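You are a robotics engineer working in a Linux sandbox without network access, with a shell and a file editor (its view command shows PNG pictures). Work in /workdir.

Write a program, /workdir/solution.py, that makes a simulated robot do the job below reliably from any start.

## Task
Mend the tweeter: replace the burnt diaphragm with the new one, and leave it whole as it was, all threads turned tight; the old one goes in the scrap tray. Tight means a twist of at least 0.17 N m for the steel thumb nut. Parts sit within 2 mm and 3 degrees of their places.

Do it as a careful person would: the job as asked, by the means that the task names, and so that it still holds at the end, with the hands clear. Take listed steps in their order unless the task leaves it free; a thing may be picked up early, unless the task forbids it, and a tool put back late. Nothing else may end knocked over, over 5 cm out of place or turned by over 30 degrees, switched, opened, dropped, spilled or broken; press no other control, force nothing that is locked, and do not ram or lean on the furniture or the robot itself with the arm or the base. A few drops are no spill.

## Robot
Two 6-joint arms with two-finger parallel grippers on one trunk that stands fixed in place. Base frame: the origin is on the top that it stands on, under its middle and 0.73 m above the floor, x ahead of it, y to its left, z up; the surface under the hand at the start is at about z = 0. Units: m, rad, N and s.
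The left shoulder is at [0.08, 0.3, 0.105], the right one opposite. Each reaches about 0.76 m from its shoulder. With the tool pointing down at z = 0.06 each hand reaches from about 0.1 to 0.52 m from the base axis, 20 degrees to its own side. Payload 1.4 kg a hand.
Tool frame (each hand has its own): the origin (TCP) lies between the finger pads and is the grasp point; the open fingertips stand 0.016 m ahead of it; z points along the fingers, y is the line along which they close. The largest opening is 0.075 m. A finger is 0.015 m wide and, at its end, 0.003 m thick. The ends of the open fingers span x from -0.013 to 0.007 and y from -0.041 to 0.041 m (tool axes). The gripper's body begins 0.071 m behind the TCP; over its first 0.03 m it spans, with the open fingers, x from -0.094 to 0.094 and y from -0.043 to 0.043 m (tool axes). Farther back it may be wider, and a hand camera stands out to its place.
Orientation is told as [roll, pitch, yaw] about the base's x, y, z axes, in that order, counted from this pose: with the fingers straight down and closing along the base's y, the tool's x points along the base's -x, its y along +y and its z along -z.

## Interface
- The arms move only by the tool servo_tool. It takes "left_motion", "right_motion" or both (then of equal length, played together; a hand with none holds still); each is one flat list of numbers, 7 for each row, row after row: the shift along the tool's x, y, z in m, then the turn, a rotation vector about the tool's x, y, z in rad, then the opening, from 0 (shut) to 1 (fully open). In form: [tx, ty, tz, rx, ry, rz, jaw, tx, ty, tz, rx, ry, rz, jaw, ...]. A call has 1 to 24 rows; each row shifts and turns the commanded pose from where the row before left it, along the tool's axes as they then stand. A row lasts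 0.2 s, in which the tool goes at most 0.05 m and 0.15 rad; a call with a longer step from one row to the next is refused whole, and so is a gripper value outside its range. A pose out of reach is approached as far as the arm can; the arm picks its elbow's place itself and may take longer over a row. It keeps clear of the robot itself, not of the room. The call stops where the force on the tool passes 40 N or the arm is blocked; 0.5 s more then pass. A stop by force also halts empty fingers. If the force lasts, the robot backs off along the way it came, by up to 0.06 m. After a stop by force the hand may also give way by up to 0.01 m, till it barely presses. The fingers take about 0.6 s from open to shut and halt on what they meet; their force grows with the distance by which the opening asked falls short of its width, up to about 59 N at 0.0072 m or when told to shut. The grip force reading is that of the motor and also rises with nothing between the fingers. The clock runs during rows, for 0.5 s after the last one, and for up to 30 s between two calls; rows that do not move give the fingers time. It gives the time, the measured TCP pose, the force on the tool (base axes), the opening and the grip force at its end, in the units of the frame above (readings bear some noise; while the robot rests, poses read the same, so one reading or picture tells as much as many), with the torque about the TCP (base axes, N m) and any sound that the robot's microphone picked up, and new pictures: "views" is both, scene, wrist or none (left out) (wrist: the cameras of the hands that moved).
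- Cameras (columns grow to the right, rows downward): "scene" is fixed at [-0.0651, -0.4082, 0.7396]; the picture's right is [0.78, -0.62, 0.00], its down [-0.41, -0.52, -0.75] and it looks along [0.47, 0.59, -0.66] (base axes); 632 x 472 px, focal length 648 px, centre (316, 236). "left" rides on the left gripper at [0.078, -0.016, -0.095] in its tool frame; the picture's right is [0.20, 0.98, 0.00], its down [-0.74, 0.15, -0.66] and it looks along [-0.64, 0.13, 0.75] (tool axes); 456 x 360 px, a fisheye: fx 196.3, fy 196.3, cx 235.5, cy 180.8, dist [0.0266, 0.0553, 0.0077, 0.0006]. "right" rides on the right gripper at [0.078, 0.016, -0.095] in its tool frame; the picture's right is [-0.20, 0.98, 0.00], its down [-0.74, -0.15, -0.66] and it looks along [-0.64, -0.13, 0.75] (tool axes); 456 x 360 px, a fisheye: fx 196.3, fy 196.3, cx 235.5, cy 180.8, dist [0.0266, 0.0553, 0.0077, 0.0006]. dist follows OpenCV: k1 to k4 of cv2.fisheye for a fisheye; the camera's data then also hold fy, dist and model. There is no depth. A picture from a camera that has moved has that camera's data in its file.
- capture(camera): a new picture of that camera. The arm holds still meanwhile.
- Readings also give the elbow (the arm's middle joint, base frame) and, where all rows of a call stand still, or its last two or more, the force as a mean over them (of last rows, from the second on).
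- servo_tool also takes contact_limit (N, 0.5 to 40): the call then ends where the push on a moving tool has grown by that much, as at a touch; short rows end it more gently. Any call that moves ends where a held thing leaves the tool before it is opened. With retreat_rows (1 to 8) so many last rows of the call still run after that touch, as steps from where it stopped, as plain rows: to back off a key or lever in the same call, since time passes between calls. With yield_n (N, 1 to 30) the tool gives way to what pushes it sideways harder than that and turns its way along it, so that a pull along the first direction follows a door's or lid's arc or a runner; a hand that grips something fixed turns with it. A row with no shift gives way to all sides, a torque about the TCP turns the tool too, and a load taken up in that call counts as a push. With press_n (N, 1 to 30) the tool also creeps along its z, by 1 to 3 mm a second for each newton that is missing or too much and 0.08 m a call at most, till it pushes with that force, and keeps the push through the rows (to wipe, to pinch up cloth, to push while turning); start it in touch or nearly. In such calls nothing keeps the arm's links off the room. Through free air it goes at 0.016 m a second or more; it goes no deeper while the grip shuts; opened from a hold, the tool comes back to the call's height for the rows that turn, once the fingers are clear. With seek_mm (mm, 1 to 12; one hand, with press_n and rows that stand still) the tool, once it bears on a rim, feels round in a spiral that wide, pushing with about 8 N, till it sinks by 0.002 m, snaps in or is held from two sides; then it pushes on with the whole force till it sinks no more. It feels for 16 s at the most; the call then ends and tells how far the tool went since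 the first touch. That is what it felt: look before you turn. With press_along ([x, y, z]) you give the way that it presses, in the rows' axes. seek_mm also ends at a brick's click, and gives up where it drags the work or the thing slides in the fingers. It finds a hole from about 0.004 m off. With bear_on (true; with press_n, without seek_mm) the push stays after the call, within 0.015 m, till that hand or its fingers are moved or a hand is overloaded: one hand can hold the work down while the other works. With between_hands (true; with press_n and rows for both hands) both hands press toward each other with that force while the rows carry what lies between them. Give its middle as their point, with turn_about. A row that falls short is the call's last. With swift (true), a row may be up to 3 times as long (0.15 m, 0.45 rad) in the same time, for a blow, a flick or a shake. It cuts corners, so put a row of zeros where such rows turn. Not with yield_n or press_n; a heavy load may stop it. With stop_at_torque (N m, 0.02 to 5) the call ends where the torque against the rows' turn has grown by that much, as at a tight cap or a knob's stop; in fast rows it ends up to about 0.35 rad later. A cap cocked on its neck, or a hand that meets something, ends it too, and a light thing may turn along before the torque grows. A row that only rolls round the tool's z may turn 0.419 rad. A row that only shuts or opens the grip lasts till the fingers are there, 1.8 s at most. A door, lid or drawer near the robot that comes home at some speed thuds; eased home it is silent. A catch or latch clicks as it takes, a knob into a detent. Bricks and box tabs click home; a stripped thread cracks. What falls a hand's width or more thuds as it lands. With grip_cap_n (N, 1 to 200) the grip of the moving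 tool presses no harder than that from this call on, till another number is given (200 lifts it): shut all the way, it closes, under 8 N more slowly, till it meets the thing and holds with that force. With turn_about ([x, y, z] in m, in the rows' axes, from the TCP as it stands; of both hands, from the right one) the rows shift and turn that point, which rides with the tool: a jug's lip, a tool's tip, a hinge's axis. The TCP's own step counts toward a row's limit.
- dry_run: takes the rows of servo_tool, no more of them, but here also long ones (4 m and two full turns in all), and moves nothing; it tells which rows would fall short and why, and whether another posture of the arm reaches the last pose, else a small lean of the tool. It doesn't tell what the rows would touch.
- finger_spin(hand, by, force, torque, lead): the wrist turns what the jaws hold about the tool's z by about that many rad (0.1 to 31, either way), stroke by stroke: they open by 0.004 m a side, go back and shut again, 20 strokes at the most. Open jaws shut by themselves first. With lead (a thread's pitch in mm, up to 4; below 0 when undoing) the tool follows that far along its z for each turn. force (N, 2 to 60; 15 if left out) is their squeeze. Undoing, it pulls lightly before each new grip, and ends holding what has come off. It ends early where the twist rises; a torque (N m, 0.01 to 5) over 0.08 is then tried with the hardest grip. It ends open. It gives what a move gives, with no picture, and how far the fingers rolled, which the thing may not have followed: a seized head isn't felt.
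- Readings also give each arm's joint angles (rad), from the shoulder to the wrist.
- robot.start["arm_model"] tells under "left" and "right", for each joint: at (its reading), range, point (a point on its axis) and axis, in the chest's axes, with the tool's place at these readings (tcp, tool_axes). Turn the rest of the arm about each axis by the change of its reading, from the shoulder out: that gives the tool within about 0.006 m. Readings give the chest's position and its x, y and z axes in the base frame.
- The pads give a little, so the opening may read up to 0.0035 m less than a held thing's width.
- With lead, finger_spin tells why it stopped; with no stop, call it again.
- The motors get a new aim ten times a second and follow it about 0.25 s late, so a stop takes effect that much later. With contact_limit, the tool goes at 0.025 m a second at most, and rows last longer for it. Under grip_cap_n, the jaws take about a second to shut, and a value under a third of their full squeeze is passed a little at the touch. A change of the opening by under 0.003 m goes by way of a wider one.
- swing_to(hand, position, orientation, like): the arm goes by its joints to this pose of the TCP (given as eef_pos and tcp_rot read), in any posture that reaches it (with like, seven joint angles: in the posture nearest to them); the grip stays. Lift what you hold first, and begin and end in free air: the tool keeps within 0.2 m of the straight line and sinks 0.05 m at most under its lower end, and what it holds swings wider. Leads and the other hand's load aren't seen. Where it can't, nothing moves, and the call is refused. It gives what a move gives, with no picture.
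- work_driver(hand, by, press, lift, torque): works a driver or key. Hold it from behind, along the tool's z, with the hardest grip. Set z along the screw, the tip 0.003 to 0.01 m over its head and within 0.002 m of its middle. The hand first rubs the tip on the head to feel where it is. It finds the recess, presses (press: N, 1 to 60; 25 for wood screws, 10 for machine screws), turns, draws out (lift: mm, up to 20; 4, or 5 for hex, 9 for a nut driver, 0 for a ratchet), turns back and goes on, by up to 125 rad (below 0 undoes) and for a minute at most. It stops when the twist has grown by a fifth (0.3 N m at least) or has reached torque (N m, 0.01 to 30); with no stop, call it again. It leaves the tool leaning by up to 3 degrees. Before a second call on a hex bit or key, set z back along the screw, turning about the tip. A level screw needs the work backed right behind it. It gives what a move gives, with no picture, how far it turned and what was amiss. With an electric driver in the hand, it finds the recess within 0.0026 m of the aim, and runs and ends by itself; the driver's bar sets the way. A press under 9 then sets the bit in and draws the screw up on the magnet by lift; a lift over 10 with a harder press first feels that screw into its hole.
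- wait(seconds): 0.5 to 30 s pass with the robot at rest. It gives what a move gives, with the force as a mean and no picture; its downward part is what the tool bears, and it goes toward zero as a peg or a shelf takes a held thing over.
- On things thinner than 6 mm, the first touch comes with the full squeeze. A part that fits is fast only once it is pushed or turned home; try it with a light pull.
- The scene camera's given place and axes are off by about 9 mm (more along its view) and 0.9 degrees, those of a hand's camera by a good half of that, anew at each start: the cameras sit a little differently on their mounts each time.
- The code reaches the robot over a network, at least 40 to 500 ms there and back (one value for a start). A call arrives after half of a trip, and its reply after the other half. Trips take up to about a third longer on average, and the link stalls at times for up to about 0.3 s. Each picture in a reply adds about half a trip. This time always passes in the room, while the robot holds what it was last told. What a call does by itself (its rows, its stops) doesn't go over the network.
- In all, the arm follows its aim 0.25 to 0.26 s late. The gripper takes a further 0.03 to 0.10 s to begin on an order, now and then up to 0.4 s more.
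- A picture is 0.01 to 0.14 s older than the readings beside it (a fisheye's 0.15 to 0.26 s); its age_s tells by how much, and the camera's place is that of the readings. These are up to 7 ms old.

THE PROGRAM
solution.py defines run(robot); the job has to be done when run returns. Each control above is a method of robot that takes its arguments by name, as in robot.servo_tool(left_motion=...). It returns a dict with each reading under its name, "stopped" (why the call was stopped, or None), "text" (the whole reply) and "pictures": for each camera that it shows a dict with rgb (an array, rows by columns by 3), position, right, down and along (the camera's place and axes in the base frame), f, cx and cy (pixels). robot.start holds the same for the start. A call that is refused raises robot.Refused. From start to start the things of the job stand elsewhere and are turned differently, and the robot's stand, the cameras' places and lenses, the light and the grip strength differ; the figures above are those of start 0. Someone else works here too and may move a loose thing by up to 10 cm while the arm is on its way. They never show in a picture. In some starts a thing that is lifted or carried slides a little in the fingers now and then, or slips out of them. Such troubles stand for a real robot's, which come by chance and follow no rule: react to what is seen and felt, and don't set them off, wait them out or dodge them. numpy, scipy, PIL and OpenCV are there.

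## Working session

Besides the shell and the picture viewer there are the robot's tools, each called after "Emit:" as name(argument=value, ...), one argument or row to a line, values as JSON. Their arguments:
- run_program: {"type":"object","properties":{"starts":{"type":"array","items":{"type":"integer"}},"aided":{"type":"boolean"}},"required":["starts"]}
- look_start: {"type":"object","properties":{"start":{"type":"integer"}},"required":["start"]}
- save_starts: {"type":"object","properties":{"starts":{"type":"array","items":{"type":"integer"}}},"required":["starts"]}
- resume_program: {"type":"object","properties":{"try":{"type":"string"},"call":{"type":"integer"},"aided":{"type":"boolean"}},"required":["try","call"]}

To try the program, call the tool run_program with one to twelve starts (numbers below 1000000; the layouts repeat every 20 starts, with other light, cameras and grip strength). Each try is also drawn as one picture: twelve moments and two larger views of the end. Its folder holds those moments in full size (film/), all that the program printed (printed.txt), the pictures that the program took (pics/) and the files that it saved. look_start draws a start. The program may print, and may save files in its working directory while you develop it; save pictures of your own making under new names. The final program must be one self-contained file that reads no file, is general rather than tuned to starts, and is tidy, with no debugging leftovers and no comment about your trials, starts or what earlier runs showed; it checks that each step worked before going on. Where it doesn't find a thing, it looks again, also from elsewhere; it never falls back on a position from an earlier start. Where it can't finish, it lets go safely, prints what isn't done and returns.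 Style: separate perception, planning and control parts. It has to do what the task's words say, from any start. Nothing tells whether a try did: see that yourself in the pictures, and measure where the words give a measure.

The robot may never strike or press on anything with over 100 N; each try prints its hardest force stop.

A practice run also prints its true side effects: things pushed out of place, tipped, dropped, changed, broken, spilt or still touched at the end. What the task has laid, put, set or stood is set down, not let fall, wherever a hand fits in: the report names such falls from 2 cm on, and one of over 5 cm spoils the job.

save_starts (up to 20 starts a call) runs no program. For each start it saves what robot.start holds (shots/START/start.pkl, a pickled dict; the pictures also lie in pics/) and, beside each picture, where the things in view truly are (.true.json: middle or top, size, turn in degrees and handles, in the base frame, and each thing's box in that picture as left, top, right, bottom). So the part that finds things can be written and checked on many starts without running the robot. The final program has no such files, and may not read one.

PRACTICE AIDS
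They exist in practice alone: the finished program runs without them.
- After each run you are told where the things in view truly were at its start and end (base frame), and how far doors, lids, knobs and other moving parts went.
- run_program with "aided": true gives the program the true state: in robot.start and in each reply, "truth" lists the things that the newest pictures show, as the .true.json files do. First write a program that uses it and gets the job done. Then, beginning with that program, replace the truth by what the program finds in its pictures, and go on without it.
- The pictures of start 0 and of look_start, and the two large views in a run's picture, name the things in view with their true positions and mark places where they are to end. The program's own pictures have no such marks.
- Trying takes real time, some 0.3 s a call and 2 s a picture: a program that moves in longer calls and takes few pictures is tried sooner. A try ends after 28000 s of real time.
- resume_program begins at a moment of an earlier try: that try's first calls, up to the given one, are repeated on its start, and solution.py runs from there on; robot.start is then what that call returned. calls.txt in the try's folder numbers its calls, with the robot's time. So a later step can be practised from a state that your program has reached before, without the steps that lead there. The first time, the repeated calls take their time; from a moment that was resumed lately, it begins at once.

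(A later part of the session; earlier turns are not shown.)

Emit:
run_program(
  starts=[72,73,74,75,76,77,78,79,80,81,82,83],
  aided=true,
)

```text
start 72: the program ran to its end; ended at 1024 s after 433 calls; force stops 0; side effects: none; picture: runs/016_start72/film.png
truly, at the start (base frame, m): new diaphragm middle [0.45, 0.185, 0.02], turned -172.0 degrees; rear cover middle [0.367, 0.065, 0.069], turned -90.0 degrees; steel thumb nut middle [0.41, 0.065, 0.089], turned -90.0 degrees; steel thumb nut middle [0.346, 0.102, 0.089], turned -90.0 degrees; steel thumb nut middle [0.346, 0.028, 0.089], turned -90.0 degrees; scrap tray top [0.387, -0.145, 0.015], turned -90.0 degrees; scrap tray middle [0.387, -0.145, 0.023], turned -90.0 degrees; horn tweeter magnet middle [0.367, 0.065, 0.049], turned -90.0 degrees; repair board middle [0.357, 0.065, 0.006], turned -90.0 degrees; tweeter leaflet middle [0.646, 0.04, 0.133], turned -91.0 degrees; flight case left latch middle [0.488, -0.617, -0.015], turned to 0.0 degrees (shut 0.0, open 70.0); cable reeler crank middle [0.306, 0.68, 0.312], turned to 0.0 degrees (shut 0.0, open 360.0)
truly, at the end (base frame, m): rear cover middle [0.367, 0.065, 0.069], turned -90.0 degrees; steel thumb nut middle [0.41, 0.065, 0.089], turned -167.0 degrees; steel thumb nut middle [0.346, 0.102, 0.089], turned 161.0 degrees; steel thumb nut middle [0.346, 0.028, 0.089], turned -80.0 degrees; burnt diaphragm middle [0.384, -0.146, 0.024], turned -84.0 degrees; scrap tray top [0.387, -0.145, 0.015], turned -90.0 degrees; horn tweeter magnet middle [0.367, 0.065, 0.049], turned -90.0 degrees; repair board middle [0.357, 0.065, 0.006], turned -90.0 degrees; scrap tray middle [0.387, -0.145, 0.023], turned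 -90.0 degrees; flight case left latch middle [0.488, -0.617, -0.015], turned to 0.0 degrees (shut 0.0, open 70.0); tweeter leaflet middle [0.646, 0.04, 0.133], turned -91.0 degrees
truly, parts that move: flight case left latch turns from 0 (shut) to 70 (open) degrees: 0 at the start, 0 to 0 on the way, 0 at the end; cable reeler crank turns from 0 (shut) to 360 (open) degrees: 0 at the start, 0 to 0 on the way, 0 at the end
thumb nut: it slipped from the fingers
thumb nut: it slipped from the fingers
The tweeter is mended.

start 73: the program ran to its end; ended at 785 s after 391 calls; force stops 0; side effects: none; picture: runs/016_start73/film.png
truly, at the start (base frame, m): new diaphragm middle [0.406, 0.217, 0.02], turned -97.0 degrees; rear cover middle [0.367, 0.065, 0.069], turned -90.0 degrees; steel thumb nut middle [0.41, 0.065, 0.089], turned -90.0 degrees; steel thumb nut middle [0.346, 0.102, 0.089], turned -90.0 degrees; steel thumb nut middle [0.346, 0.028, 0.089], turned -90.0 degrees; scrap tray top [0.387, -0.145, 0.015], turned -90.0 degrees; scrap tray middle [0.387, -0.145, 0.023], turned -90.0 degrees; horn tweeter magnet middle [0.367, 0.065, 0.049], turned -90.0 degrees; repair board middle [0.357, 0.065, 0.006], turned -90.0 degrees; tweeter leaflet middle [0.649, 0.06, 0.133], turned -93.0 degrees; flight case left latch middle [0.488, -0.617, -0.015], turned to 0.0 degrees (shut 0.0, open 70.0)
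truly, at the end (base frame, m): rear cover middle [0.367, 0.065, 0.069], turned -90.0 degrees; steel thumb nut middle [0.41, 0.064, 0.089], turned 163.0 degrees; steel thumb nut middle [0.346, 0.102, 0.089], turned 145.0 degrees; steel thumb nut middle [0.346, 0.027, 0.089], turned -111.0 degrees; burnt diaphragm middle [0.391, -0.152, 0.024], turned -121.0 degrees; scrap tray top [0.387, -0.145, 0.015], turned -90.0 degrees; horn tweeter magnet middle [0.367, 0.065, 0.049], turned -90.0 degrees; scrap tray middle [0.387, -0.145, 0.023], turned -90.0 degrees; repair board middle [0.357, 0.065, 0.006], turned -90.0 degrees; flight case left latch middle [0.488, -0.617, -0.015], turned to 0.0 degrees (shut 0.0, open 70.0)
truly, parts that move: flight case left latch turns from 0 (shut) to 70 (open) degrees: 0 at the start, 0 to 0 on the way, 0 at the end
The tweeter is mended.

start 74: the program ran to its end; ended at 684 s after 369 calls; force stops 0; side effects: none; picture: runs/016_start74/film.png
truly, at the start (base frame, m): new diaphragm middle [0.448, 0.276, 0.02], turned -44.0 degrees; rear cover middle [0.367, 0.065, 0.069], turned -90.0 degrees; steel thumb nut middle [0.41, 0.065, 0.089], turned -90.0 degrees; steel thumb nut middle [0.346, 0.102, 0.089], turned -90.0 degrees; steel thumb nut middle [0.346, 0.028, 0.089], turned -90.0 degrees; scrap tray top [0.387, -0.145, 0.015], turned -90.0 degrees; scrap tray middle [0.387, -0.145, 0.023], turned -90.0 degrees; horn tweeter magnet middle [0.367, 0.065, 0.049], turned -90.0 degrees; repair board middle [0.357, 0.065, 0.006], turned -90.0 degrees; tweeter leaflet middle [0.653, 0.097, 0.133], turned -85.0 degrees; flight case left latch middle [0.488, -0.617, -0.015], turned to 0.0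 degrees (shut 0.0, open 70.0)
truly, at the end (base frame, m): new diaphragm middle [0.366, 0.065, 0.056], turned -44.0 degrees; yellow damper cap middle [0.367, 0.064, 0.065], turned -92.0 degrees; rear cover middle [0.312, 0.216, 0.033], turned 133.0 degrees; steel thumb nut middle [0.258, 0.019, 0.024], turned -104.0 degrees; steel thumb nut middle [0.296, -0.03, 0.024], turned -150.0 degrees; steel thumb nut middle [0.268, 0.131, 0.024], turned -16.0 degrees; burnt diaphragm middle [0.39, -0.145, 0.024], turned -90.0 degrees; scrap tray top [0.387, -0.145, 0.015], turned -90.0 degrees; horn tweeter magnet middle [0.367, 0.065, 0.049], turned -90.0 degrees; repair board middle [0.357, 0.065, 0.006], turned -90.0 degrees; scrap tray middle [0.387, -0.145, 0.023], turned -90.0 degrees; flight case left latch middle [0.488, -0.617, -0.015], turned to 0.0 degrees (shut 0.0, open 70.0); tweeter leaflet middle [0.653, 0.097, 0.133], turned -85.0 degrees
truly, parts that move: flight case left latch turns from 0 (shut) to 70 (open) degrees: 0 at the start, 0 to 0 on the way, 0 at the end
new diaphragm: it has slid in the fingers
rear cover: it slipped from the fingers
rear cover: the fingers did not meet it
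rear cover: the fingers did not meet it
rear cover: the fingers did not meet it
rear cover: the fingers did not meet it
rear cover: the fingers did not meet it
rear cover: the fingers did not meet it
rear cover: the fingers did not meet it
Given up: the fingers did not meet it. Not done: the damper cap is not in its place; the rear cover is not in its place; the thumb nut is not screwed on tight; the thumb nut is not screwed on tight; the thumb nut is not screwed on tight.

start 75: the program ran to its end; ended at 892 s after 450 calls; force stops 0; side effects: none; picture: runs/016_start75/film.png
truly, at the start (base frame, m): new diaphragm middle [0.451, 0.207, 0.02], turned 40.0 degrees; rear cover middle [0.367, 0.065, 0.069], turned -90.0 degrees; steel thumb nut middle [0.41, 0.065, 0.089], turned -90.0 degrees; steel thumb nut middle [0.346, 0.102, 0.089], turned -90.0 degrees; steel thumb nut middle [0.346, 0.028, 0.089], turned -90.0 degrees; scrap tray top [0.387, -0.145, 0.015], turned -90.0 degrees; scrap tray middle [0.387, -0.145, 0.023], turned -90.0 degrees; horn tweeter magnet middle [0.367, 0.065, 0.049], turned -90.0 degrees; repair board middle [0.357, 0.065, 0.006], turned -90.0 degrees; tweeter leaflet middle [0.649, 0.035, 0.133], turned -88.0 degrees; flight case left latch middle [0.488, -0.617, -0.015], turned to 0.0 degrees (shut 0.0, open 70.0)
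truly, at the end (base frame, m): rear cover middle [0.368, 0.066, 0.069], turned -89.0 degrees; steel thumb nut middle [0.412, 0.067, 0.089], turned -168.0 degrees; steel thumb nut middle [0.346, 0.103, 0.089], turned -142.0 degrees; steel thumb nut middle [0.348, 0.029, 0.089], turned 157.0 degrees; burnt diaphragm middle [0.392, -0.153, 0.024], turned -122.0 degrees; scrap tray top [0.387, -0.145, 0.015], turned -90.0 degrees; horn tweeter magnet middle [0.369, 0.066, 0.049], turned -89.0 degrees; repair board middle [0.357, 0.065, 0.006], turned -90.0 degrees; scrap tray middle [0.387, -0.145, 0.023], turned -90.0 degrees; flight case left latch middle [0.488, -0.617, -0.015], turned to 0.0 degrees (shut 0.0, open 70.0); tweeter leaflet middle [0.649, 0.035, 0.133], turned -88.0 degrees
truly, parts that move: flight case left latch turns from 0 (shut) to 70 (open) degrees: 0 at the start, 0 to 0 on the way, 0 at the end
thumb nut: it has slid in the fingers
The tweeter is mended.

start 76: the program ran to its end; ended at 1429 s after 676 calls; force stops 0; side effects: none; picture: runs/016_start76/film.png
truly, at the start (base frame, m): new diaphragm middle [0.313, 0.242, 0.02], turned 100.0 degrees; rear cover middle [0.367, 0.065, 0.069], turned -90.0 degrees; steel thumb nut middle [0.41, 0.065, 0.089], turned -90.0 degrees; steel thumb nut middle [0.346, 0.102, 0.089], turned -90.0 degrees; steel thumb nut middle [0.346, 0.028, 0.089], turned -90.0 degrees; scrap tray top [0.387, -0.145, 0.015], turned -90.0 degrees; scrap tray middle [0.387, -0.145, 0.023], turned -90.0 degrees; horn tweeter magnet middle [0.367, 0.065, 0.049], turned -90.0 degrees; repair board middle [0.357, 0.065, 0.006], turned -90.0 degrees; flight case left latch middle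 [0.488, -0.617, -0.015], turned to 0.0 degrees (shut 0.0, open 70.0); tweeter leaflet middle [0.651, 0.005, 0.133], turned -93.0 degrees; cable reeler crank middle [0.306, 0.68, 0.312], turned to 0.0 degrees (shut 0.0, open 360.0)
truly, at the end (base frame, m): rear cover middle [0.367, 0.065, 0.069], turned -90.0 degrees; steel thumb nut middle [0.41, 0.065, 0.089], turned -138.0 degrees; steel thumb nut middle [0.346, 0.102, 0.089], turned -102.0 degrees; steel thumb nut middle [0.345, 0.028, 0.089], turned 118.0 degrees; burnt diaphragm middle [0.384, -0.143, 0.024], turned -120.0 degrees; scrap tray top [0.387, -0.145, 0.015], turned -90.0 degrees; horn tweeter magnet middle [0.367, 0.065, 0.049], turned -90.0 degrees; repair board middle [0.357, 0.065, 0.006], turned -90.0 degrees; scrap tray middle [0.387, -0.145, 0.023], turned -90.0 degrees; flight case left latch middle [0.488, -0.617, -0.015], turned to 0.0 degrees (shut 0.0, open 70.0); tweeter leaflet middle [0.651, 0.005, 0.133], turned -93.0 degrees
truly, parts that move: flight case left latch turns from 0 (shut) to 70 (open) degrees: 0 at the start, 0 to 0 on the way, 0 at the end; cable reeler crank turns from 0 (shut) to 360 (open) degrees: 0 at the start, 0 to 0 on the way, 0 at the end
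thumb nut: the thumb nut is not where it was
thumb nut: it slipped from the fingers
thumb nut: it slipped from the fingers
thumb nut: the arm was stopped on its way
thumb nut: the arm was stopped on its way
thumb nut: it slipped from the fingers
thumb nut: the fingers did not meet it
thumb nut: it slipped from the fingers
thumb nut: the arm was stopped on its way
The tweeter is mended.

start 77: the program ran to its end; ended at 994 s after 515 calls; force stops 0; side effects: none; picture: runs/016_start77/film.png
truly, at the start (base frame, m): new diaphragm middle [0.264, 0.211, 0.02], turned -96.0 degrees; rear cover middle [0.367, 0.065, 0.069], turned -90.0 degrees; steel thumb nut middle [0.41, 0.065, 0.089], turned -90.0 degrees; steel thumb nut middle [0.346, 0.102, 0.089], turned -90.0 degrees; steel thumb nut middle [0.346, 0.028, 0.089], turned -90.0 degrees; scrap tray top [0.387, -0.145, 0.015], turned -90.0 degrees; scrap tray middle [0.387, -0.145, 0.023], turned -90.0 degrees; horn tweeter magnet middle [0.367, 0.065, 0.049], turned -90.0 degrees; repair board middle [0.357, 0.065, 0.006], turned -90.0 degrees; tweeter leaflet middle [0.639, 0.062, 0.133], turned -91.0 degrees; flight case left latch middle [0.488, -0.617, -0.015], turned to 0.0 degrees (shut 0.0, open 70.0); cable reeler crank middle [0.306, 0.68, 0.312], turned to 0.0 degrees (shut 0.0, open 360.0)
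truly, at the end (base frame, m): rear cover middle [0.367, 0.065, 0.069], turned -90.0 degrees; steel thumb nut middle [0.41, 0.064, 0.089], turned -126.0 degrees; steel thumb nut middle [0.346, 0.102, 0.089], turned 174.0 degrees; steel thumb nut middle [0.346, 0.028, 0.089], turned 112.0 degrees; burnt diaphragm middle [0.39, -0.15, 0.024], turned -120.0 degrees; scrap tray top [0.387, -0.145, 0.015], turned -90.0 degrees; scrap tray middle [0.387, -0.145, 0.023], turned -90.0 degrees; horn tweeter magnet middle [0.367, 0.065, 0.049], turned -90.0 degrees; repair board middle [0.357, 0.065, 0.006], turned -90.0 degrees; flight case left latch middle [0.488, -0.617, -0.015], turned to 0.0 degrees (shut 0.0, open 70.0); tweeter leaflet middle [0.639, 0.062, 0.133], turned -91.0 degrees
truly, parts that move: flight case left latch turns from 0 (shut) to 70 (open) degrees: 0 at the start, 0 to 0 on the way, 0 at the end; cable reeler crank turns from 0 (shut) to 360 (open) degrees: 0 at the start, 0 to 0 on the way, 0 at the end
rear cover: it does not sit in its place
rear cover: it does not sit in its place
The tweeter is mended.

start 78: the program ran to its end; ended at 814 s after 394 calls; force stops 0; side effects: none; picture: runs/016_start78/film.png
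truly, at the start (base frame, m): new diaphragm middle [0.248, 0.304, 0.02], turned -129.0 degrees; rear cover middle [0.317, 0.065, 0.069], turned -90.0 degrees; steel thumb nut middle [0.36, 0.065, 0.089], turned -90.0 degrees; steel thumb nut middle [0.296, 0.102, 0.089], turned -90.0 degrees; steel thumb nut middle [0.296, 0.028, 0.089], turned -90.0 degrees; scrap tray top [0.337, -0.145, 0.015], turned -90.0 degrees; scrap tray middle [0.337, -0.145, 0.023], turned -90.0 degrees; horn tweeter magnet middle [0.317, 0.065, 0.049], turned -90.0 degrees; repair board middle [0.307, 0.065, 0.006], turned -90.0 degrees; tweeter leaflet middle [0.596, 0.036, 0.133], turned -91.0 degrees; flight case left latch middle [0.438, -0.617, -0.015], turned to 0.0 degrees (shut 0.0, open 70.0)
truly, at the end (base frame, m): rear cover middle [0.318, 0.065, 0.069], turned -90.0 degrees; steel thumb nut middle [0.36, 0.065, 0.089], turned -80.0 degrees; steel thumb nut middle [0.296, 0.102, 0.089], turned -55.0 degrees; steel thumb nut middle [0.296, 0.028, 0.089], turned -90.0 degrees; burnt diaphragm middle [0.337, -0.147, 0.024], turned -120.0 degrees; scrap tray top [0.337, -0.145, 0.015], turned -90.0 degrees; horn tweeter magnet middle [0.317, 0.065, 0.049], turned -90.0 degrees; repair board middle [0.307, 0.065, 0.006], turned -90.0 degrees; scrap tray middle [0.337, -0.145, 0.023], turned -90.0 degrees; flight case left latch middle [0.438, -0.617, -0.015], turned to 0.0 degrees (shut 0.0, open 70.0); tweeter leaflet middle [0.596, 0.036, 0.133], turned -91.0 degrees
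truly, parts that move: flight case left latch turns from 0 (shut) to 70 (open) degrees: 0 at the start, 0 to 0 on the way, 0 at the end; cable reeler crank turns from 0 (shut) to 360 (open) degrees: 0 at the start, 0 to 0 on the way, 0 at the end
thumb nut: the thumb nut is not where it was
The tweeter is mended.

start 79: the program ran to its end; ended at 814 s after 404 calls; force stops 0; side effects: none; picture: runs/016_start79/film.png
truly, at the start (base frame, m): new diaphragm middle [0.428, 0.21, 0.02], turned 93.0 degrees; rear cover middle [0.367, 0.065, 0.069], turned -90.0 degrees; steel thumb nut middle [0.41, 0.065, 0.089], turned -90.0 degrees; steel thumb nut middle [0.346, 0.102, 0.089], turned -90.0 degrees; steel thumb nut middle [0.346, 0.028, 0.089], turned -90.0 degrees; scrap tray top [0.387, -0.145, 0.015], turned -90.0 degrees; scrap tray middle [0.387, -0.145, 0.023], turned -90.0 degrees; horn tweeter magnet middle [0.367, 0.065, 0.049], turned -90.0 degrees; repair board middle [0.357, 0.065, 0.006], turned -90.0 degrees; tweeter leaflet middle [0.639, 0.048, 0.133], turned -90.0 degrees; flight case left latch middle [0.488, -0.617, -0.015], turned to 0.0 degrees (shut 0.0, open 70.0); cable reeler crank middle [0.306, 0.68, 0.312], turned to 0.0 degrees (shut 0.0, open 360.0)
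truly, at the end (base frame, m): rear cover middle [0.366, 0.064, 0.069], turned -91.0 degrees; steel thumb nut middle [0.41, 0.064, 0.089], turned -69.0 degrees; steel thumb nut middle [0.346, 0.102, 0.089], turned 156.0 degrees; steel thumb nut middle [0.345, 0.027, 0.089], turned -146.0 degrees; burnt diaphragm middle [0.392, -0.149, 0.024], turned -90.0 degrees; scrap tray top [0.387, -0.145, 0.015], turned -90.0 degrees; horn tweeter magnet middle [0.367, 0.065, 0.049], turned -91.0 degrees; repair board middle [0.357, 0.065, 0.006], turned -90.0 degrees; scrap tray middle [0.387, -0.145, 0.023], turned -90.0 degrees; flight case left latch middle [0.488, -0.617, -0.015], turned to 0.0 degrees (shut 0.0, open 70.0); tweeter leaflet middle [0.639, 0.048, 0.133], turned -90.0 degrees
truly, parts that move: flight case left latch turns from 0 (shut) to 70 (open) degrees: 0 at the start, 0 to 0 on the way, 0 at the end; cable reeler crank turns from 0 (shut) to 360 (open) degrees: 0 at the start, 0 to 0 on the way, 0 at the end
The tweeter is mended.

start 80: the program ran to its end; ended at 819 s after 395 calls; force stops 0; side effects: none; picture: runs/016_start80/film.png
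truly, at the start (base frame, m): new diaphragm middle [0.337, 0.199, 0.02], turned 57.0 degrees; rear cover middle [0.367, 0.065, 0.069], turned -90.0 degrees; steel thumb nut middle [0.41, 0.065, 0.089], turned -90.0 degrees; steel thumb nut middle [0.346, 0.102, 0.089], turned -90.0 degrees; steel thumb nut middle [0.346, 0.028, 0.089], turned -90.0 degrees; scrap tray top [0.387, -0.145, 0.015], turned -90.0 degrees; scrap tray middle [0.387, -0.145, 0.023], turned -90.0 degrees; horn tweeter magnet middle [0.367, 0.065, 0.049], turned -90.0 degrees; repair board middle [0.357, 0.065, 0.006], turned -90.0 degrees; tweeter leaflet middle [0.643, 0.049, 0.133], turned -91.0 degrees; flight case left latch middle [0.488, -0.617, -0.015], turned to 0.0 degrees (shut 0.0, open 70.0)
truly, at the end (base frame, m): rear cover middle [0.367, 0.065, 0.069], turned -91.0 degrees; steel thumb nut middle [0.41, 0.065, 0.089], turned -75.0 degrees; steel thumb nut middle [0.346, 0.102, 0.089], turned 148.0 degrees; steel thumb nut middle [0.346, 0.028, 0.089], turned -112.0 degrees; burnt diaphragm middle [0.39, -0.148, 0.024], turned -120.0 degrees; scrap tray top [0.387, -0.145, 0.015], turned -90.0 degrees; horn tweeter magnet middle [0.367, 0.065, 0.049], turned -90.0 degrees; scrap tray middle [0.387, -0.145, 0.023], turned -90.0 degrees; repair board middle [0.357, 0.065, 0.006], turned -90.0 degrees; flight case left latch middle [0.488, -0.617, -0.015], turned to 0.0 degrees (shut 0.0, open 70.0); tweeter leaflet middle [0.643, 0.049, 0.133], turned -91.0 degrees
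truly, parts that move: flight case left latch turns from 0 (shut) to 70 (open) degrees: 0 at the start, 0 to 0 on the way, 0 at the end
The tweeter is mended.

start 81: the program ran to its end; ended at 820 s after 409 calls; force stops 0; side effects: none; picture: runs/016_start81/film.png
truly, at the start (base frame, m): new diaphragm middle [0.389, 0.327, 0.02], turned 105.0 degrees; rear cover middle [0.367, 0.065, 0.069], turned -90.0 degrees; steel thumb nut middle [0.41, 0.065, 0.089], turned -90.0 degrees; steel thumb nut middle [0.346, 0.102, 0.089], turned -90.0 degrees; steel thumb nut middle [0.346, 0.028, 0.089], turned -90.0 degrees; scrap tray top [0.387, -0.145, 0.015], turned -90.0 degrees; scrap tray middle [0.387, -0.145, 0.023], turned -90.0 degrees; horn tweeter magnet middle [0.367, 0.065, 0.049], turned -90.0 degrees; repair board middle [0.357, 0.065, 0.006], turned -90.0 degrees; tweeter leaflet middle [0.65, 0.06, 0.133], turned -93.0 degrees; flight case left latch middle [0.488, -0.617, -0.015], turned to 0.0 degrees (shut 0.0, open 70.0); cable reeler crank middle [0.306, 0.68, 0.312], turned to 0.0 degrees (shut 0.0, open 360.0)
truly, at the end (base frame, m): rear cover middle [0.367, 0.064, 0.069], turned -91.0 degrees; steel thumb nut middle [0.41, 0.065, 0.089], turned -150.0 degrees; steel thumb nut middle [0.346, 0.102, 0.089], turned 142.0 degrees; steel thumb nut middle [0.345, 0.028, 0.089], turned -148.0 degrees; burnt diaphragm middle [0.391, -0.146, 0.024], turned -90.0 degrees; scrap tray top [0.387, -0.145, 0.015], turned -90.0 degrees; horn tweeter magnet middle [0.367, 0.065, 0.049], turned -90.0 degrees; repair board middle [0.357, 0.065, 0.006], turned -90.0 degrees; scrap tray middle [0.387, -0.145, 0.023],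 turned -90.0 degrees; flight case left latch middle [0.488, -0.617, -0.015], turned to 0.0 degrees (shut 0.0, open 70.0); tweeter leaflet middle [0.65, 0.06, 0.133], turned -93.0 degrees
truly, parts that move: flight case left latch turns from 0 (shut) to 70 (open) degrees: 0 at the start, 0 to 0 on the way, 0 at the end; cable reeler crank turns from 0 (shut) to 360 (open) degrees: 0 at the start, 0 to 0 on the way, 0 at the end
The tweeter is mended.

start 82: the program ran to its end; ended at 812 s after 397 calls; force stops 0; side effects: none; picture: runs/016_start82/film.png
truly, at the start (base frame, m): new diaphragm middle [0.379, 0.266, 0.02], turned -56.0 degrees; rear cover middle [0.367, 0.065, 0.069], turned -90.0 degrees; steel thumb nut middle [0.41, 0.065, 0.089], turned -90.0 degrees; steel thumb nut middle [0.346, 0.102, 0.089], turned -90.0 degrees; steel thumb nut middle [0.346, 0.028, 0.089], turned -90.0 degrees; scrap tray top [0.387, -0.145, 0.015], turned -90.0 degrees; scrap tray middle [0.387, -0.145, 0.023], turned -90.0 degrees; horn tweeter magnet middle [0.367, 0.065, 0.049], turned -90.0 degrees; repair board middle [0.357, 0.065, 0.006], turned -90.0 degrees; tweeter leaflet middle [0.636, 0.164, 0.133], turned -91.0 degrees; flight case left latch middle [0.488, -0.617, -0.015], turned to 0.0 degrees (shut 0.0, open 70.0); cable reeler crank middle [0.306, 0.68, 0.312], turned to 0.0 degrees (shut 0.0, open 360.0)
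truly, at the end (base frame, m): rear cover middle [0.367, 0.065, 0.069], turned -90.0 degrees; steel thumb nut middle [0.41, 0.065, 0.089], turned -148.0 degrees; steel thumb nut middle [0.346, 0.102, 0.089], turned -154.0 degrees; steel thumb nut middle [0.346, 0.028, 0.089], turned 101.0 degrees; burnt diaphragm middle [0.39, -0.149, 0.024], turned -105.0 degrees; scrap tray top [0.387, -0.145, 0.015], turned -90.0 degrees; horn tweeter magnet middle [0.367, 0.065, 0.049], turned -90.0 degrees; repair board middle [0.357, 0.065, 0.006], turned -90.0 degrees; scrap tray middle [0.387, -0.145, 0.023], turned -90.0 degrees; flight case left latch middle [0.488, -0.617, -0.015], turned to 0.0 degrees (shut 0.0, open 70.0); tweeter leaflet middle [0.636, 0.164, 0.133], turned -91.0 degrees
truly, parts that move: flight case left latch turns from 0 (shut) to 70 (open) degrees: 0 at the start, 0 to 0 on the way, 0 at the end; cable reeler crank turns from 0 (shut) to 360 (open) degrees: 0 at the start, 0 to 0 on the way, 0 at the end
The tweeter is mended.

start 83: the program ran to its end; ended at 906 s after 399 calls; force stops 0; side effects: none; picture: runs/016_start83/film.png
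truly, at the start (base frame, m): new diaphragm middle [0.323, 0.304, 0.02], turned -152.0 degrees; rear cover middle [0.367, 0.065, 0.069], turned -90.0 degrees; steel thumb nut middle [0.41, 0.065, 0.089], turned -90.0 degrees; steel thumb nut middle [0.346, 0.102, 0.089], turned -90.0 degrees; steel thumb nut middle [0.346, 0.028, 0.089], turned -90.0 degrees; scrap tray top [0.387, -0.145, 0.015], turned -90.0 degrees; scrap tray middle [0.387, -0.145, 0.023], turned -90.0 degrees; horn tweeter magnet middle [0.367, 0.065, 0.049], turned -90.0 degrees; repair board middle [0.357, 0.065, 0.006], turned -90.0 degrees; flight case left latch middle [0.488, -0.617, -0.015], turned to 0.0 degrees (shut 0.0, open 70.0); tweeter leaflet middle [0.65, 0.032, 0.133], turned -86.0 degrees
truly, at the end (base frame, m): rear cover middle [0.367, 0.065, 0.069], turned -90.0 degrees; steel thumb nut middle [0.41, 0.065, 0.089], turned -71.0 degrees; steel thumb nut middle [0.345, 0.102, 0.089], turned 131.0 degrees; steel thumb nut middle [0.345, 0.028, 0.089], turned -145.0 degrees; burnt diaphragm middle [0.386, -0.147, 0.024], turned -121.0 degrees; scrap tray top [0.387, -0.145, 0.015], turned -90.0 degrees; horn tweeter magnet middle [0.367, 0.065, 0.049], turned -90.0 degrees; repair board middle [0.357, 0.065, 0.006], turned -90.0 degrees; scrap tray middle [0.387, -0.145, 0.023], turned -90.0 degrees; flight case left latch middle [0.488, -0.617, -0.015], turned to 0.0 degrees (shut 0.0, open 70.0)
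truly, parts that move: flight case left latch turns from 0 (shut) to 70 (open) degrees: 0 at the start, 0 to 0 on the way, 0 at the end; cable reeler crank turns from 0 (shut) to 360 (open) degrees: 0 at the start, 0 to 0 on the way, 0 at the end
The tweeter is mended.
```

```bash
cd /workdir && ls runs | tail -15 && wc -l src/*.py && cat dev/drops.py && cat dev/wrap.py
```

```text
015_start69
015_start70
015_start71
016_start72
016_start73
016_start74
016_start75
016_start76
016_start77
016_start78
016_start79
016_start80
016_start81
016_start82
016_start83
  159 src/a_geometry.py
  182 src/b_things.py
  780 src/c_perception.py
  268 src/d_planning.py
  113 src/e_control.py
  468 src/f_job.py
 1970 total
"""Development only: lets things fall on purpose on their way, to try the recoveries.
plan(start) -> {carry: count}; carries: 0-2 nuts off, 3 cover, 4 cap, 5 burnt, 6 new, 7 cap, 8 cover, 9-11 nuts on"""
import os,numpy as np,wrap
from wrap import f
def make(plan,limit=2000,stop=lambda st:12,share=(0.15,0.95)):
  def hook(P,r,say,err):
    st=int(os.getcwd().split('start')[-1]);rng=np.random.default_rng(st);left=dict(plan(st));cur=[None];armed=[None]
    on_=P.Job.next_step
    def next_step(s):
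        due=on_(s);cur[0]=None
        if due:
            step,t=due;i=s.parts.index(t) if t in s.parts else None;n=step.__name__
            if n=='put_aside' and t.carrier is s.scene.magnet and s.parts[0] not in s.done: cur[0]={6:0,5:1,4:2,3:3,2:4}[i]
            elif n in ('scrap','put_in','screw_on'): cur[0]=5+i
            if cur[0] is not None and cur[0]>=stop(st): say('ENOUGH');raise SystemExit
        return due
    P.Job.next_step=next_step
    ot=P.Job.travel;op=P.Arm.play;on=P.Arm.note
    def note(s,rep):
        on(s,rep)
        if rep.get('clock',0)>limit: say('TIME UP');raise SystemExit
    P.Arm.note=note
    def travel(s,goal,opening=None):
        if s.arm.load and left.get(cur[0],0)>0:
            left[cur[0]]-=1;armed[0]=s.scene.magnet.foot
        return ot(s,goal,opening)
    P.Job.travel=travel
    def play(s,steps,**k):
        if armed[0] is None: return op(s,steps,**k)
        m,armed[0]=armed[0],None;t=s.load;feet=np.array([(p@t.local)[:3,3] for p,o in steps if p is not None])
        way=P.apart(feet,feet[0]);i=int(np.argmax(way>=rng.uniform(*share)*way.max()));w=min(t.kind.width+0.008,0.075);shut=steps[0][1]
        op(s,steps[:i]+[(p,w) for p,o in steps[i:i+2]]+[(None,w)]*6+[(None,shut-0.004)]*2)
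        old=[x['centre'] for x in r.truth[wrap.NAMES.get(t.kind.name,t.kind.name)]]
        r.capture(camera='scene');T=max(r.truth[wrap.NAMES.get(t.kind.name,t.kind.name)],key=lambda x:min(P.norm(np.subtract(x['centre'],o)) for o in old))
        say(f'@{r.n} DROP',t.kind.name,'from d%.0f z%.0f'%(P.apart(feet[i],m)*1000,feet[i][2]*1000),'to',f(np.subtract(T['centre'],r.truth['horn tweeter magnet'][0]['centre'])[:2],1000,0),'z%.0f'%(T['centre'][2]*1000),'tilt',T['tilt'])
    P.Arm.play=play
    run=P.run
    def guarded(robot):
        try: run(robot)
        except SystemExit: pass
    P.run=guarded
  return hook
"""Development only: runs the built program with logging, and compares its beliefs with the truth."""
import sys,os,time,traceback,types,pickle
import numpy as np
from rec import Rec
NAMES={'thumb nut':'steel thumb nut','damper cap':'yellow damper cap','magnet':'horn tweeter magnet'}
def f(a,k=1000,n=1): return ' '.join(f'{x*k:.{n}f}' for x in np.ravel(a))
def go(robot,source=None,resume=None,hook=None):
    P=types.ModuleType('prog');sys.modules['prog']=P;src=source or open('/workdir/dev/prog.py').read();open('prog_used.py','w').write(src);exec(compile(src,'prog_used.py','exec'),P.__dict__)
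    r=Rec(robot,resume);S=open('sum.txt','w',buffering=1);J=[None];clock=[0]
    def say(*a): print(*a,file=S);r.say('   >',*a)
    def W():
        s=J[0].scene;m=r.truth['horn tweeter magnet'][0]
        return P.upright(*s.magnet.foot[:2],0,P.yaw_of(s.board))@P.inverse(P.upright(*m['centre'][:2],0))
    def err(t,pose=None):
        T=r.truth.get(NAMES.get(t.kind.name,t.kind.name))
        if not T or 'horn tweeter magnet' not in r.truth: return ''
        pose=t.pose if pose is None else pose;w=W();c=P.carry(P.inverse(w),P.carry(pose,P.UP*t.kind.height/2));x=min(T,key=lambda x:np.linalg.norm(x['centre']-c))
        o=f"e[{f(c-x['centre'])}] z{x['foot_top_z'][0]*1000:.0f}"+(f" TILT{x['tilt']}" if x['tilt']>1 else '')
        if t.kind is P.COVER: o+=' dy%.1f'%np.degrees(P.wrap(P.yaw_of(P.inverse(w)@pose)-np.radians(x['yaw']+90),2*np.pi/3))
        if t.kind is P.NUT and abs(x['foot_top_z'][0]-0.078)<0.006: o+=' yaw%.0f'%x['yaw']
        return o
    def after(cls,name,fn):
        old=getattr(cls,name)
        def new(self,*a,**k):
            res=old(self,*a,**k);fn(self,res,*a,**k);return res
        setattr(cls,name,new)
    def before(cls,name,fn):
        old=getattr(cls,name)
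        def new(self,*a,**k):
            fn(self,*a,**k);return old(self,*a,**k)
        setattr(cls,name,new)
    after(P.Job,'__init__',lambda s,res,*a:J.__setitem__(0,s))
    def noted(s,res,reply): clock[0]=reply['clock']
    after(P.Arm,'note',noted)
    def played(s,res,*a,**k):
        z=s.pose[:3,2];r.say('     at',f(s.pose[:3,3]),'yaw %.2f'%P.hand_yaw(s.pose),'lag',f(P.gap(s.aim,s.pose)[:3]),err(s.load) if s.load else '')
        if res and 'torque' not in res: say(f'#{r.n} STOP',res[:150])
    after(P.Arm,'play',played)
    B=open('beliefs.pkl','wb')
    def looked(s,v,**k):
        sc=s.scene;pickle.dump(dict(n=r.n,cam=v.pose,mount=v.mount,opening=v.opening,truth=dict(r.truth),board=sc.board,magnet=sc.magnet.pose,lost=[t.lost for t in sc.things],
            things=[(t.kind.name,t.pose,'arm' if t.carrier is s.arm else 'magnet' if t.carrier is sc.magnet else 'tray' if t.carrier else None) for t in sc.things]),B);B.flush()
        r.say(f'     look #{r.n} b{v.board_support[0]}/{v.board_support[1]} t{v.tweeter_support[0]}/{v.tweeter_support[1]}')
        if v.tweeter_support[1]>20 and v.tweeter_support[0]<0.6*v.tweeter_support[1] or v.board_support[1]>20 and v.board_support[0]<0.6*v.board_support[1]: say(f'#{r.n} WEAK b{v.board_support[0]}/{v.board_support[1]} t{v.tweeter_support[0]}/{v.tweeter_support[1]}')
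    after(P.Job,'look',looked)
    last=[0];ofit=P.fit
    def fit(*a,**k):
        res=ofit(*a,**k);last[0]=max(last[0],res[1]);return res
    P.fit=fit
    after(P.Scene,'match_nut',lambda s,res,*a,**k:last.__setitem__(0,max(last[0],res[1])))
    def sup(v=None):
        x=last[0];last[0]=0;return '%.2f'%x
    after(P.Scene,'locate',lambda s,res,v,t,*a,**k:say(f'#{r.n} loc',t.kind.name.split()[-1][:5],sup(v),'NONE '+err(t) if res is None else f"d[{f((res-t.pose)[:2,3])}] "+err(t,res)+(' axis '+f(res[:3,2],1,2) if res[2,2]<0.99 else '')))
    after(P.Scene,'in_hand',lambda s,res,v,t,*a,**k:say(f'#{r.n} held',sup(v),'NONE '+err(t) if res is None else f"d[{f(P.gap(res,t.pose)[:3])}|{f(P.gap(res,t.pose)[3:],57.3)}] "+err(t,res)))
    after(P.Scene,'gauge',lambda s,res,v,t,h:say(f'#{r.n} gauge',sup(),'NONE' if res is None else f"d[{f((res-t.pose)[:3,3])}] "+err(t,res)))
    after(P.Scene,'find',lambda s,res,v,t,j:say(f'#{r.n} found',t.kind.name,f(t.middle,1000,0),sup(),err(t)) if res else None)
    after(P.Scene,'identify',lambda s,res,v,t:say(f'#{r.n} ident',t.kind.name,'guess',f(t.foot,1000,0),sup(),'NONE '+err(t) if res is None else 'axis '+f(res[:3,2],1,2)+' '+err(t,res)))
    after(P.Planner,'closeups',lambda s,res,t:None if res else say(f'#{r.n} no closeups',f(t.foot,1000,0)))
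    after(P.Job,'sits',lambda s,res,t,*a:say(f'#{r.n} sits',res,err(t)))
    def surveyed(s,res):
        c=s.scene.calibration;say('survey board',f(s.scene.board[:2,3]),f(P.yaw_of(s.scene.board),57.3),'studs',f(np.array(s.scene.stud_turns)-P.yaw_of(s.scene.board),57.3),'magnet',f(P.carry(P.inverse(s.scene.board),s.scene.magnet.foot)[:2]),'mount',f(c.state[c.MOUNT]))
    after(P.Job,'survey',surveyed)
    for name in ('put_aside','scrap','put_in','screw_on'):
        before(P.Job,name,lambda s,t,*a,name=name:say(f'== #{r.n} t{clock[0]:.0f} {name} {t.kind.name} at',f(t.foot,1000,0)))
    after(P.Job,'take',lambda s,res,t:say(f'#{r.n} taken o{s.arm.opening} g{s.arm.grip_force} yaw%.2f'%P.hand_yaw(s.arm.pose),err(t)))
    after(P.Job,'press',lambda s,res,*a,**k:say(f'#{r.n} press',f(P.gap(s.arm.pose,a[0])[:3]),err(s.arm.load) if s.arm.load else ''))
    after(P.Job,'insert',lambda s,res,t,*a,**k:say(f'#{r.n} inserted',err(t)))
    after(P.Job,'unscrew',lambda s,res,t:say(f'#{r.n} off g{s.arm.grip_force}',err(t)))
    def stroked(s,res,nut,*a,**k):
        (say if 'stop_at_torque' in k else r.say)(f'#{r.n} stroke g{s.arm.grip_force:.0f} T{s.arm.torque}',(res or '')[:18],err(nut))
    after(P.Job,'stroke',stroked)
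    def printed(*a):
        print(*a);e=sys.exc_info()[1]
        say(f'!! #{r.n}',*a,'' if e is None or isinstance(e,P.Trouble) else 'CRASH '+' | '.join(l.strip() for l in traceback.format_exc().split('\n') if 'prog_used' in l)[-400:]+repr(e))
    P.print=printed
    def dump(s,*a):
        sc=s.scene;c=sc.calibration
        pickle.dump(dict(n=r.n,state=c.state,cov=c.covariance,board=sc.board,magnet=sc.magnet.pose,done=[t in s.done for t in sc.things],turns=sc.stud_turns,command=s.arm.command,asked=s.arm.asked,
            things=[(t.kind.name,t.local,None if t.carrier is None else 'magnet' if t.carrier is sc.magnet else 'tray' if t.carrier is sc.tray else 'arm',getattr(t,'lost',False)) for t in sc.things]),open(f'state{r.n}.pkl','wb'))
    before(P.Job,'next_step',dump);P.dump=dump
    if hasattr(P.Job,'wiggle'): after(P.Job,'wiggle',lambda s,res:say(f'#{r.n} wiggle',f(s.arm.load.foot[2]),err(s.arm.load)))
    if hasattr(P.Arm,'descend'): after(P.Arm,'descend',lambda s,res,T,h:say(f'#{r.n} descend',f(s.pose[:3,3]-T[:3,3]),err(s.load)) if s.load else None)
    if hook: hook(P,r,say,err)
    t0=time.process_time()
    try: P.run(r)
    except Exception: say('CRASH',' | '.join(l.strip() for l in traceback.format_exc().split('\n') if 'prog_used' in l or 'solution' in l or l[:1] not in ' T')[-500:],repr(sys.exc_info()[1]))
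    say(f'END #{r.n} t{clock[0]:.0f} cpu{time.process_time()-t0:.0f}')

def restore(P,r,job,run,n):
    """Gives a fresh job the beliefs that an earlier try had after call n."""
    from rec import load
    D=pickle.load(open(f'/workdir/runs/{run}/state{n}.pkl','rb'));L=load(run)[:n+1];sc=job.scene;c=sc.calibration;a=job.arm
    for nm,kw,rep in L[1:]: pickle.dump((nm,kw,rep),r.f);r.note(rep)
    r.n=n;r.old=[];c.state,c.covariance=D['state'],D['cov'];sc.board=D['board'];sc.magnet=P.Thing(P.MAGNET,D['magnet']);sc.stud_turns=D['turns']
    a.note([x[2] for x in L if 'left_opening' in x[2]][-1]);a.command,a.asked=D['command'],D['asked']
    K={k.name:k for k in (P.COVER,P.CAP,P.BURNT,P.NUT,P.NEW,P.TRAY)}
    for name,local,carrier,lost in D['things']:
        t=sc.add(K[name],local);t.carrier=carrier;t.lost=lost
        if carrier=='arm': a.load=t
        if t.kind is P.TRAY: sc.tray=t
    T=sc.things;job.parts=[T[2],T[6],T[1],T[0]]+T[3:6];job.done={t for t,d in zip(T,D.get('done',[])) if d}
    for t in sc.things: t.carrier={None:None,'magnet':sc.magnet,'arm':a,'tray':sc.tray}[t.carrier]
```

```bash
cd /workdir && cat runs/016_start74/sum.txt | cut -c1-220 | tail -90
```

```text
#196 WEAK b56/56 t11/36
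#196 loc diaph 1.00 d[-0.0 -0.5] e[-0.6 -0.7 -0.0] z11
#198 WEAK b55/56 t11/35
#198 loc diaph 1.00 d[-0.1 -0.8] e[0.3 -0.5 -0.1] z11
#199 taken o0.0539 g10.4 yaw-0.23 e[0.3 -0.7 -0.0] z18
#201 held 0.81 d[0.0 -0.0 -0.0|-0.1 -0.1 -0.0] e[-0.3 0.3 -1.9] z110
#203 descend 0.3 1.4 21.4 e[0.3 -0.6 -1.6] z69
#205 held 0.97 d[0.6 -0.2 -0.4|-0.2 -1.8 -0.0] e[0.3 0.2 -2.1] z66
#209 descend 0.1 0.1 1.7 e[1.2 0.1 -1.3] z50
#210 inserted e[1.2 0.4 -1.3] z47
#213 loc diaph 0.87 d[-1.3 -0.5] e[-0.4 -0.4 -0.2] z47
#213 sits True e[1.0 0.0 0.0] z47
== #213 t438 put_in damper cap at 460 173 11
#215 loc cap 1.00 d[-0.2 0.4] e[-0.6 -0.6 0.1] z11
#217 loc cap 1.00 d[-0.1 -0.2] e[-0.7 -0.8 0.2] z11
#221 WEAK b58/58 t18/40
#221 loc cap 0.98 d[0.1 -0.5] e[-0.7 -1.3 0.2] z11
#223 WEAK b58/58 t16/39
#223 loc cap 0.97 d[0.1 1.0] e[-0.6 -0.4 0.3] z11
#224 taken o0.0543 g24.6 yaw-0.22 e[-0.7 0.5 -0.1] z19
#226 held 1.00 d[0.0 0.3 0.1|-0.1 0.0 0.0] e[-0.4 0.2 -0.3] z103
#228 descend 0.2 0.5 24.2 e[-0.7 -0.5 -1.0] z84
#230 held 1.00 d[0.2 -0.6 -0.4|-0.2 -0.1 -0.0] e[-0.5 0.2 -1.1] z79
#234 descend -0.4 -0.4 0.4 e[-0.5 -0.4 -0.8] z59
#235 inserted e[-0.5 0.5 -0.3] z59
#238 loc cap 1.00 d[-0.5 -0.7] e[-0.5 0.3 -0.3] z59
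#238 sits True e[-0.0 1.0 -0.3] z59
== #238 t466 put_in rear cover at 315 225 11
#240 loc cover 1.15 d[0.1 0.9] e[-0.2 1.1 -0.3] z11 dy-0.1
#242 loc cover 1.15 d[0.2 -0.6] e[0.0 0.5 -0.4] z11 dy-0.2
#246 WEAK b42/55 t37/80
#246 loc cover 1.16 d[-0.1 0.3] e[-0.0 0.9 -0.3] z11 dy-0.1
#248 WEAK b44/57 t36/80
#248 loc cover 1.17 d[0.0 -0.3] e[0.0 -0.5 -0.3] z11 dy-0.2
#249 taken o0.029 g50.2 yaw-0.22 e[0.2 -0.4 0.5] z16 dy-0.2
#250 STOP stopped in row 12 (left hand): the held thing left the tool; the commanded pose is now the measured one
!! #250 rear cover: it slipped from the fingers 
#256 ident rear cover guess 311 231 11 1.03 axis -0.00 0.00 1.00 e[-0.5 0.4 13.8] z11 TILT180 dy-46.7
== #256 t496 put_aside rear cover at 308 219 25
#258 loc cover 0.95 d[0.2 -0.3] e[-0.3 0.1 14.1] z11 TILT180 dy-49.3
#260 loc cover 0.93 d[0.0 0.0] e[-0.3 0.2 14.2] z11 TILT180 dy-51.4
#264 loc cover 0.97 d[0.0 0.7] e[-0.3 0.9 14.3] z11 TILT180 dy-50.6
!! #266 rear cover: the fingers did not meet it 
#268 WEAK b115/129 t21/45
#272 ident rear cover guess 314 212 11 1.03 axis 0.01 0.01 1.00 e[-0.3 0.4 13.8] z11 TILT180 dy-46.0
== #272 t524 put_aside rear cover at 308 218 25
#274 loc cover 0.94 d[0.2 -0.0] e[-0.2 0.4 14.1] z11 TILT180 dy-37.4
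#276 loc cover 0.96 d[-0.0 -0.4] e[-0.2 -0.0 14.1] z11 TILT180 dy-34.0
#280 WEAK b119/120 t36/62
#280 loc cover 0.99 d[-0.0 0.2] e[-0.2 0.2 14.3] z11 TILT180 dy-25.5
!! #284 rear cover: the fingers did not meet it 
#286 WEAK b116/117 t19/43
#290 ident rear cover guess 318 212 11 1.00 axis -0.00 0.01 1.00 e[-0.3 0.2 13.8] z11 TILT180 dy15.0
== #290 t554 put_aside rear cover at 308 218 25
#292 loc cover 1.00 d[0.7 -0.1] e[0.3 0.1 13.5] z11 TILT180 dy11.2
#294 loc cover 1.00 d[0.3 0.0] e[0.6 0.1 13.6] z11 TILT180 dy9.7
#298 WEAK b57/66 t39/84
#298 loc cover 1.00 d[-0.2 0.2] e[0.4 0.3 13.6] z11 TILT180 dy8.9
!! #302 rear cover: the fingers did not meet it 
#304 WEAK b62/70 t46/83
#308 ident rear cover guess 319 219 11 1.00 axis -0.00 0.01 1.00 e[-0.3 0.2 13.8] z11 TILT180 dy14.5
== #308 t582 put_aside rear cover at 308 218 25
#310 loc cover 1.00 d[0.7 0.0] e[0.4 0.2 13.6] z11 TILT180 dy7.3
#312 loc cover 1.00 d[0.1 -0.0] e[0.5 0.1 13.7] z11 TILT180 dy4.1
#316 WEAK b55/69 t44/81
#316 loc cover 1.00 d[0.1 0.1] e[0.7 0.2 13.7] z11 TILT180 dy-2.7
!! #320 rear cover: the fingers did not meet it 
#326 ident rear cover guess 319 217 11 1.00 axis -0.00 0.01 1.00 e[-0.1 0.2 13.7] z11 TILT180 dy14.7
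== #326 t611 put_aside rear cover at 308 218 25
#328 loc cover 1.00 d[0.5 0.1] e[0.4 0.2 13.6] z11 TILT180 dy7.4
#330 loc cover 1.00 d[0.4 0.6] e[0.8 0.7 13.6] z11 TILT180 dy7.1
#334 WEAK b56/66 t44/82
#334 loc cover 1.00 d[-0.2 -0.9] e[0.6 -0.2 13.6] z11 TILT180 dy8.7
!! #336 rear cover: the fingers did not meet it 
#338 WEAK b57/66 t40/84
#342 ident rear cover guess 319 219 11 1.00 axis 0.00 0.01 1.00 e[-0.2 0.2 13.7] z11 TILT180 dy14.8
== #342 t638 put_aside rear cover at 308 218 25
#344 loc cover 1.00 d[0.6 0.2] e[0.4 0.3 13.6] z11 TILT180 dy9.9
#346 loc cover 1.00 d[0.2 -0.2] e[0.6 0.1 13.7] z11 TILT180 dy10.9
#350 WEAK b61/70 t46/82
#350 loc cover 1.00 d[-0.0 -0.0] e[0.6 0.1 13.7] z11 TILT180 dy11.5
!! #351 rear cover: the fingers did not meet it 
#357 ident rear cover guess 319 220 11 1.00 axis -0.00 0.01 1.00 e[-0.2 0.2 13.8] z11 TILT180 dy14.7
== #357 t665 put_aside rear cover at 308 218 25
#359 loc cover 1.00 d[0.8 0.0] e[0.7 0.1 13.5] z11 TILT180 dy4.5
#361 loc cover 1.00 d[-0.1 0.1] e[0.6 0.2 13.5] z11 TILT180 dy9.5
#365 loc cover 1.00 d[-0.1 -0.5] e[0.4 -0.3 13.6] z11 TILT180 dy15.2
!! #367 rear cover: the fingers did not meet it 
!! #368 Given up: the fingers did not meet it. Not done: the damper cap is not in its place; the rear cover is not in its place; the thumb nut is not screwed on tight; the thumb nut is not screwed on tight; the thumb nut
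END #369 t684 cpu98
```

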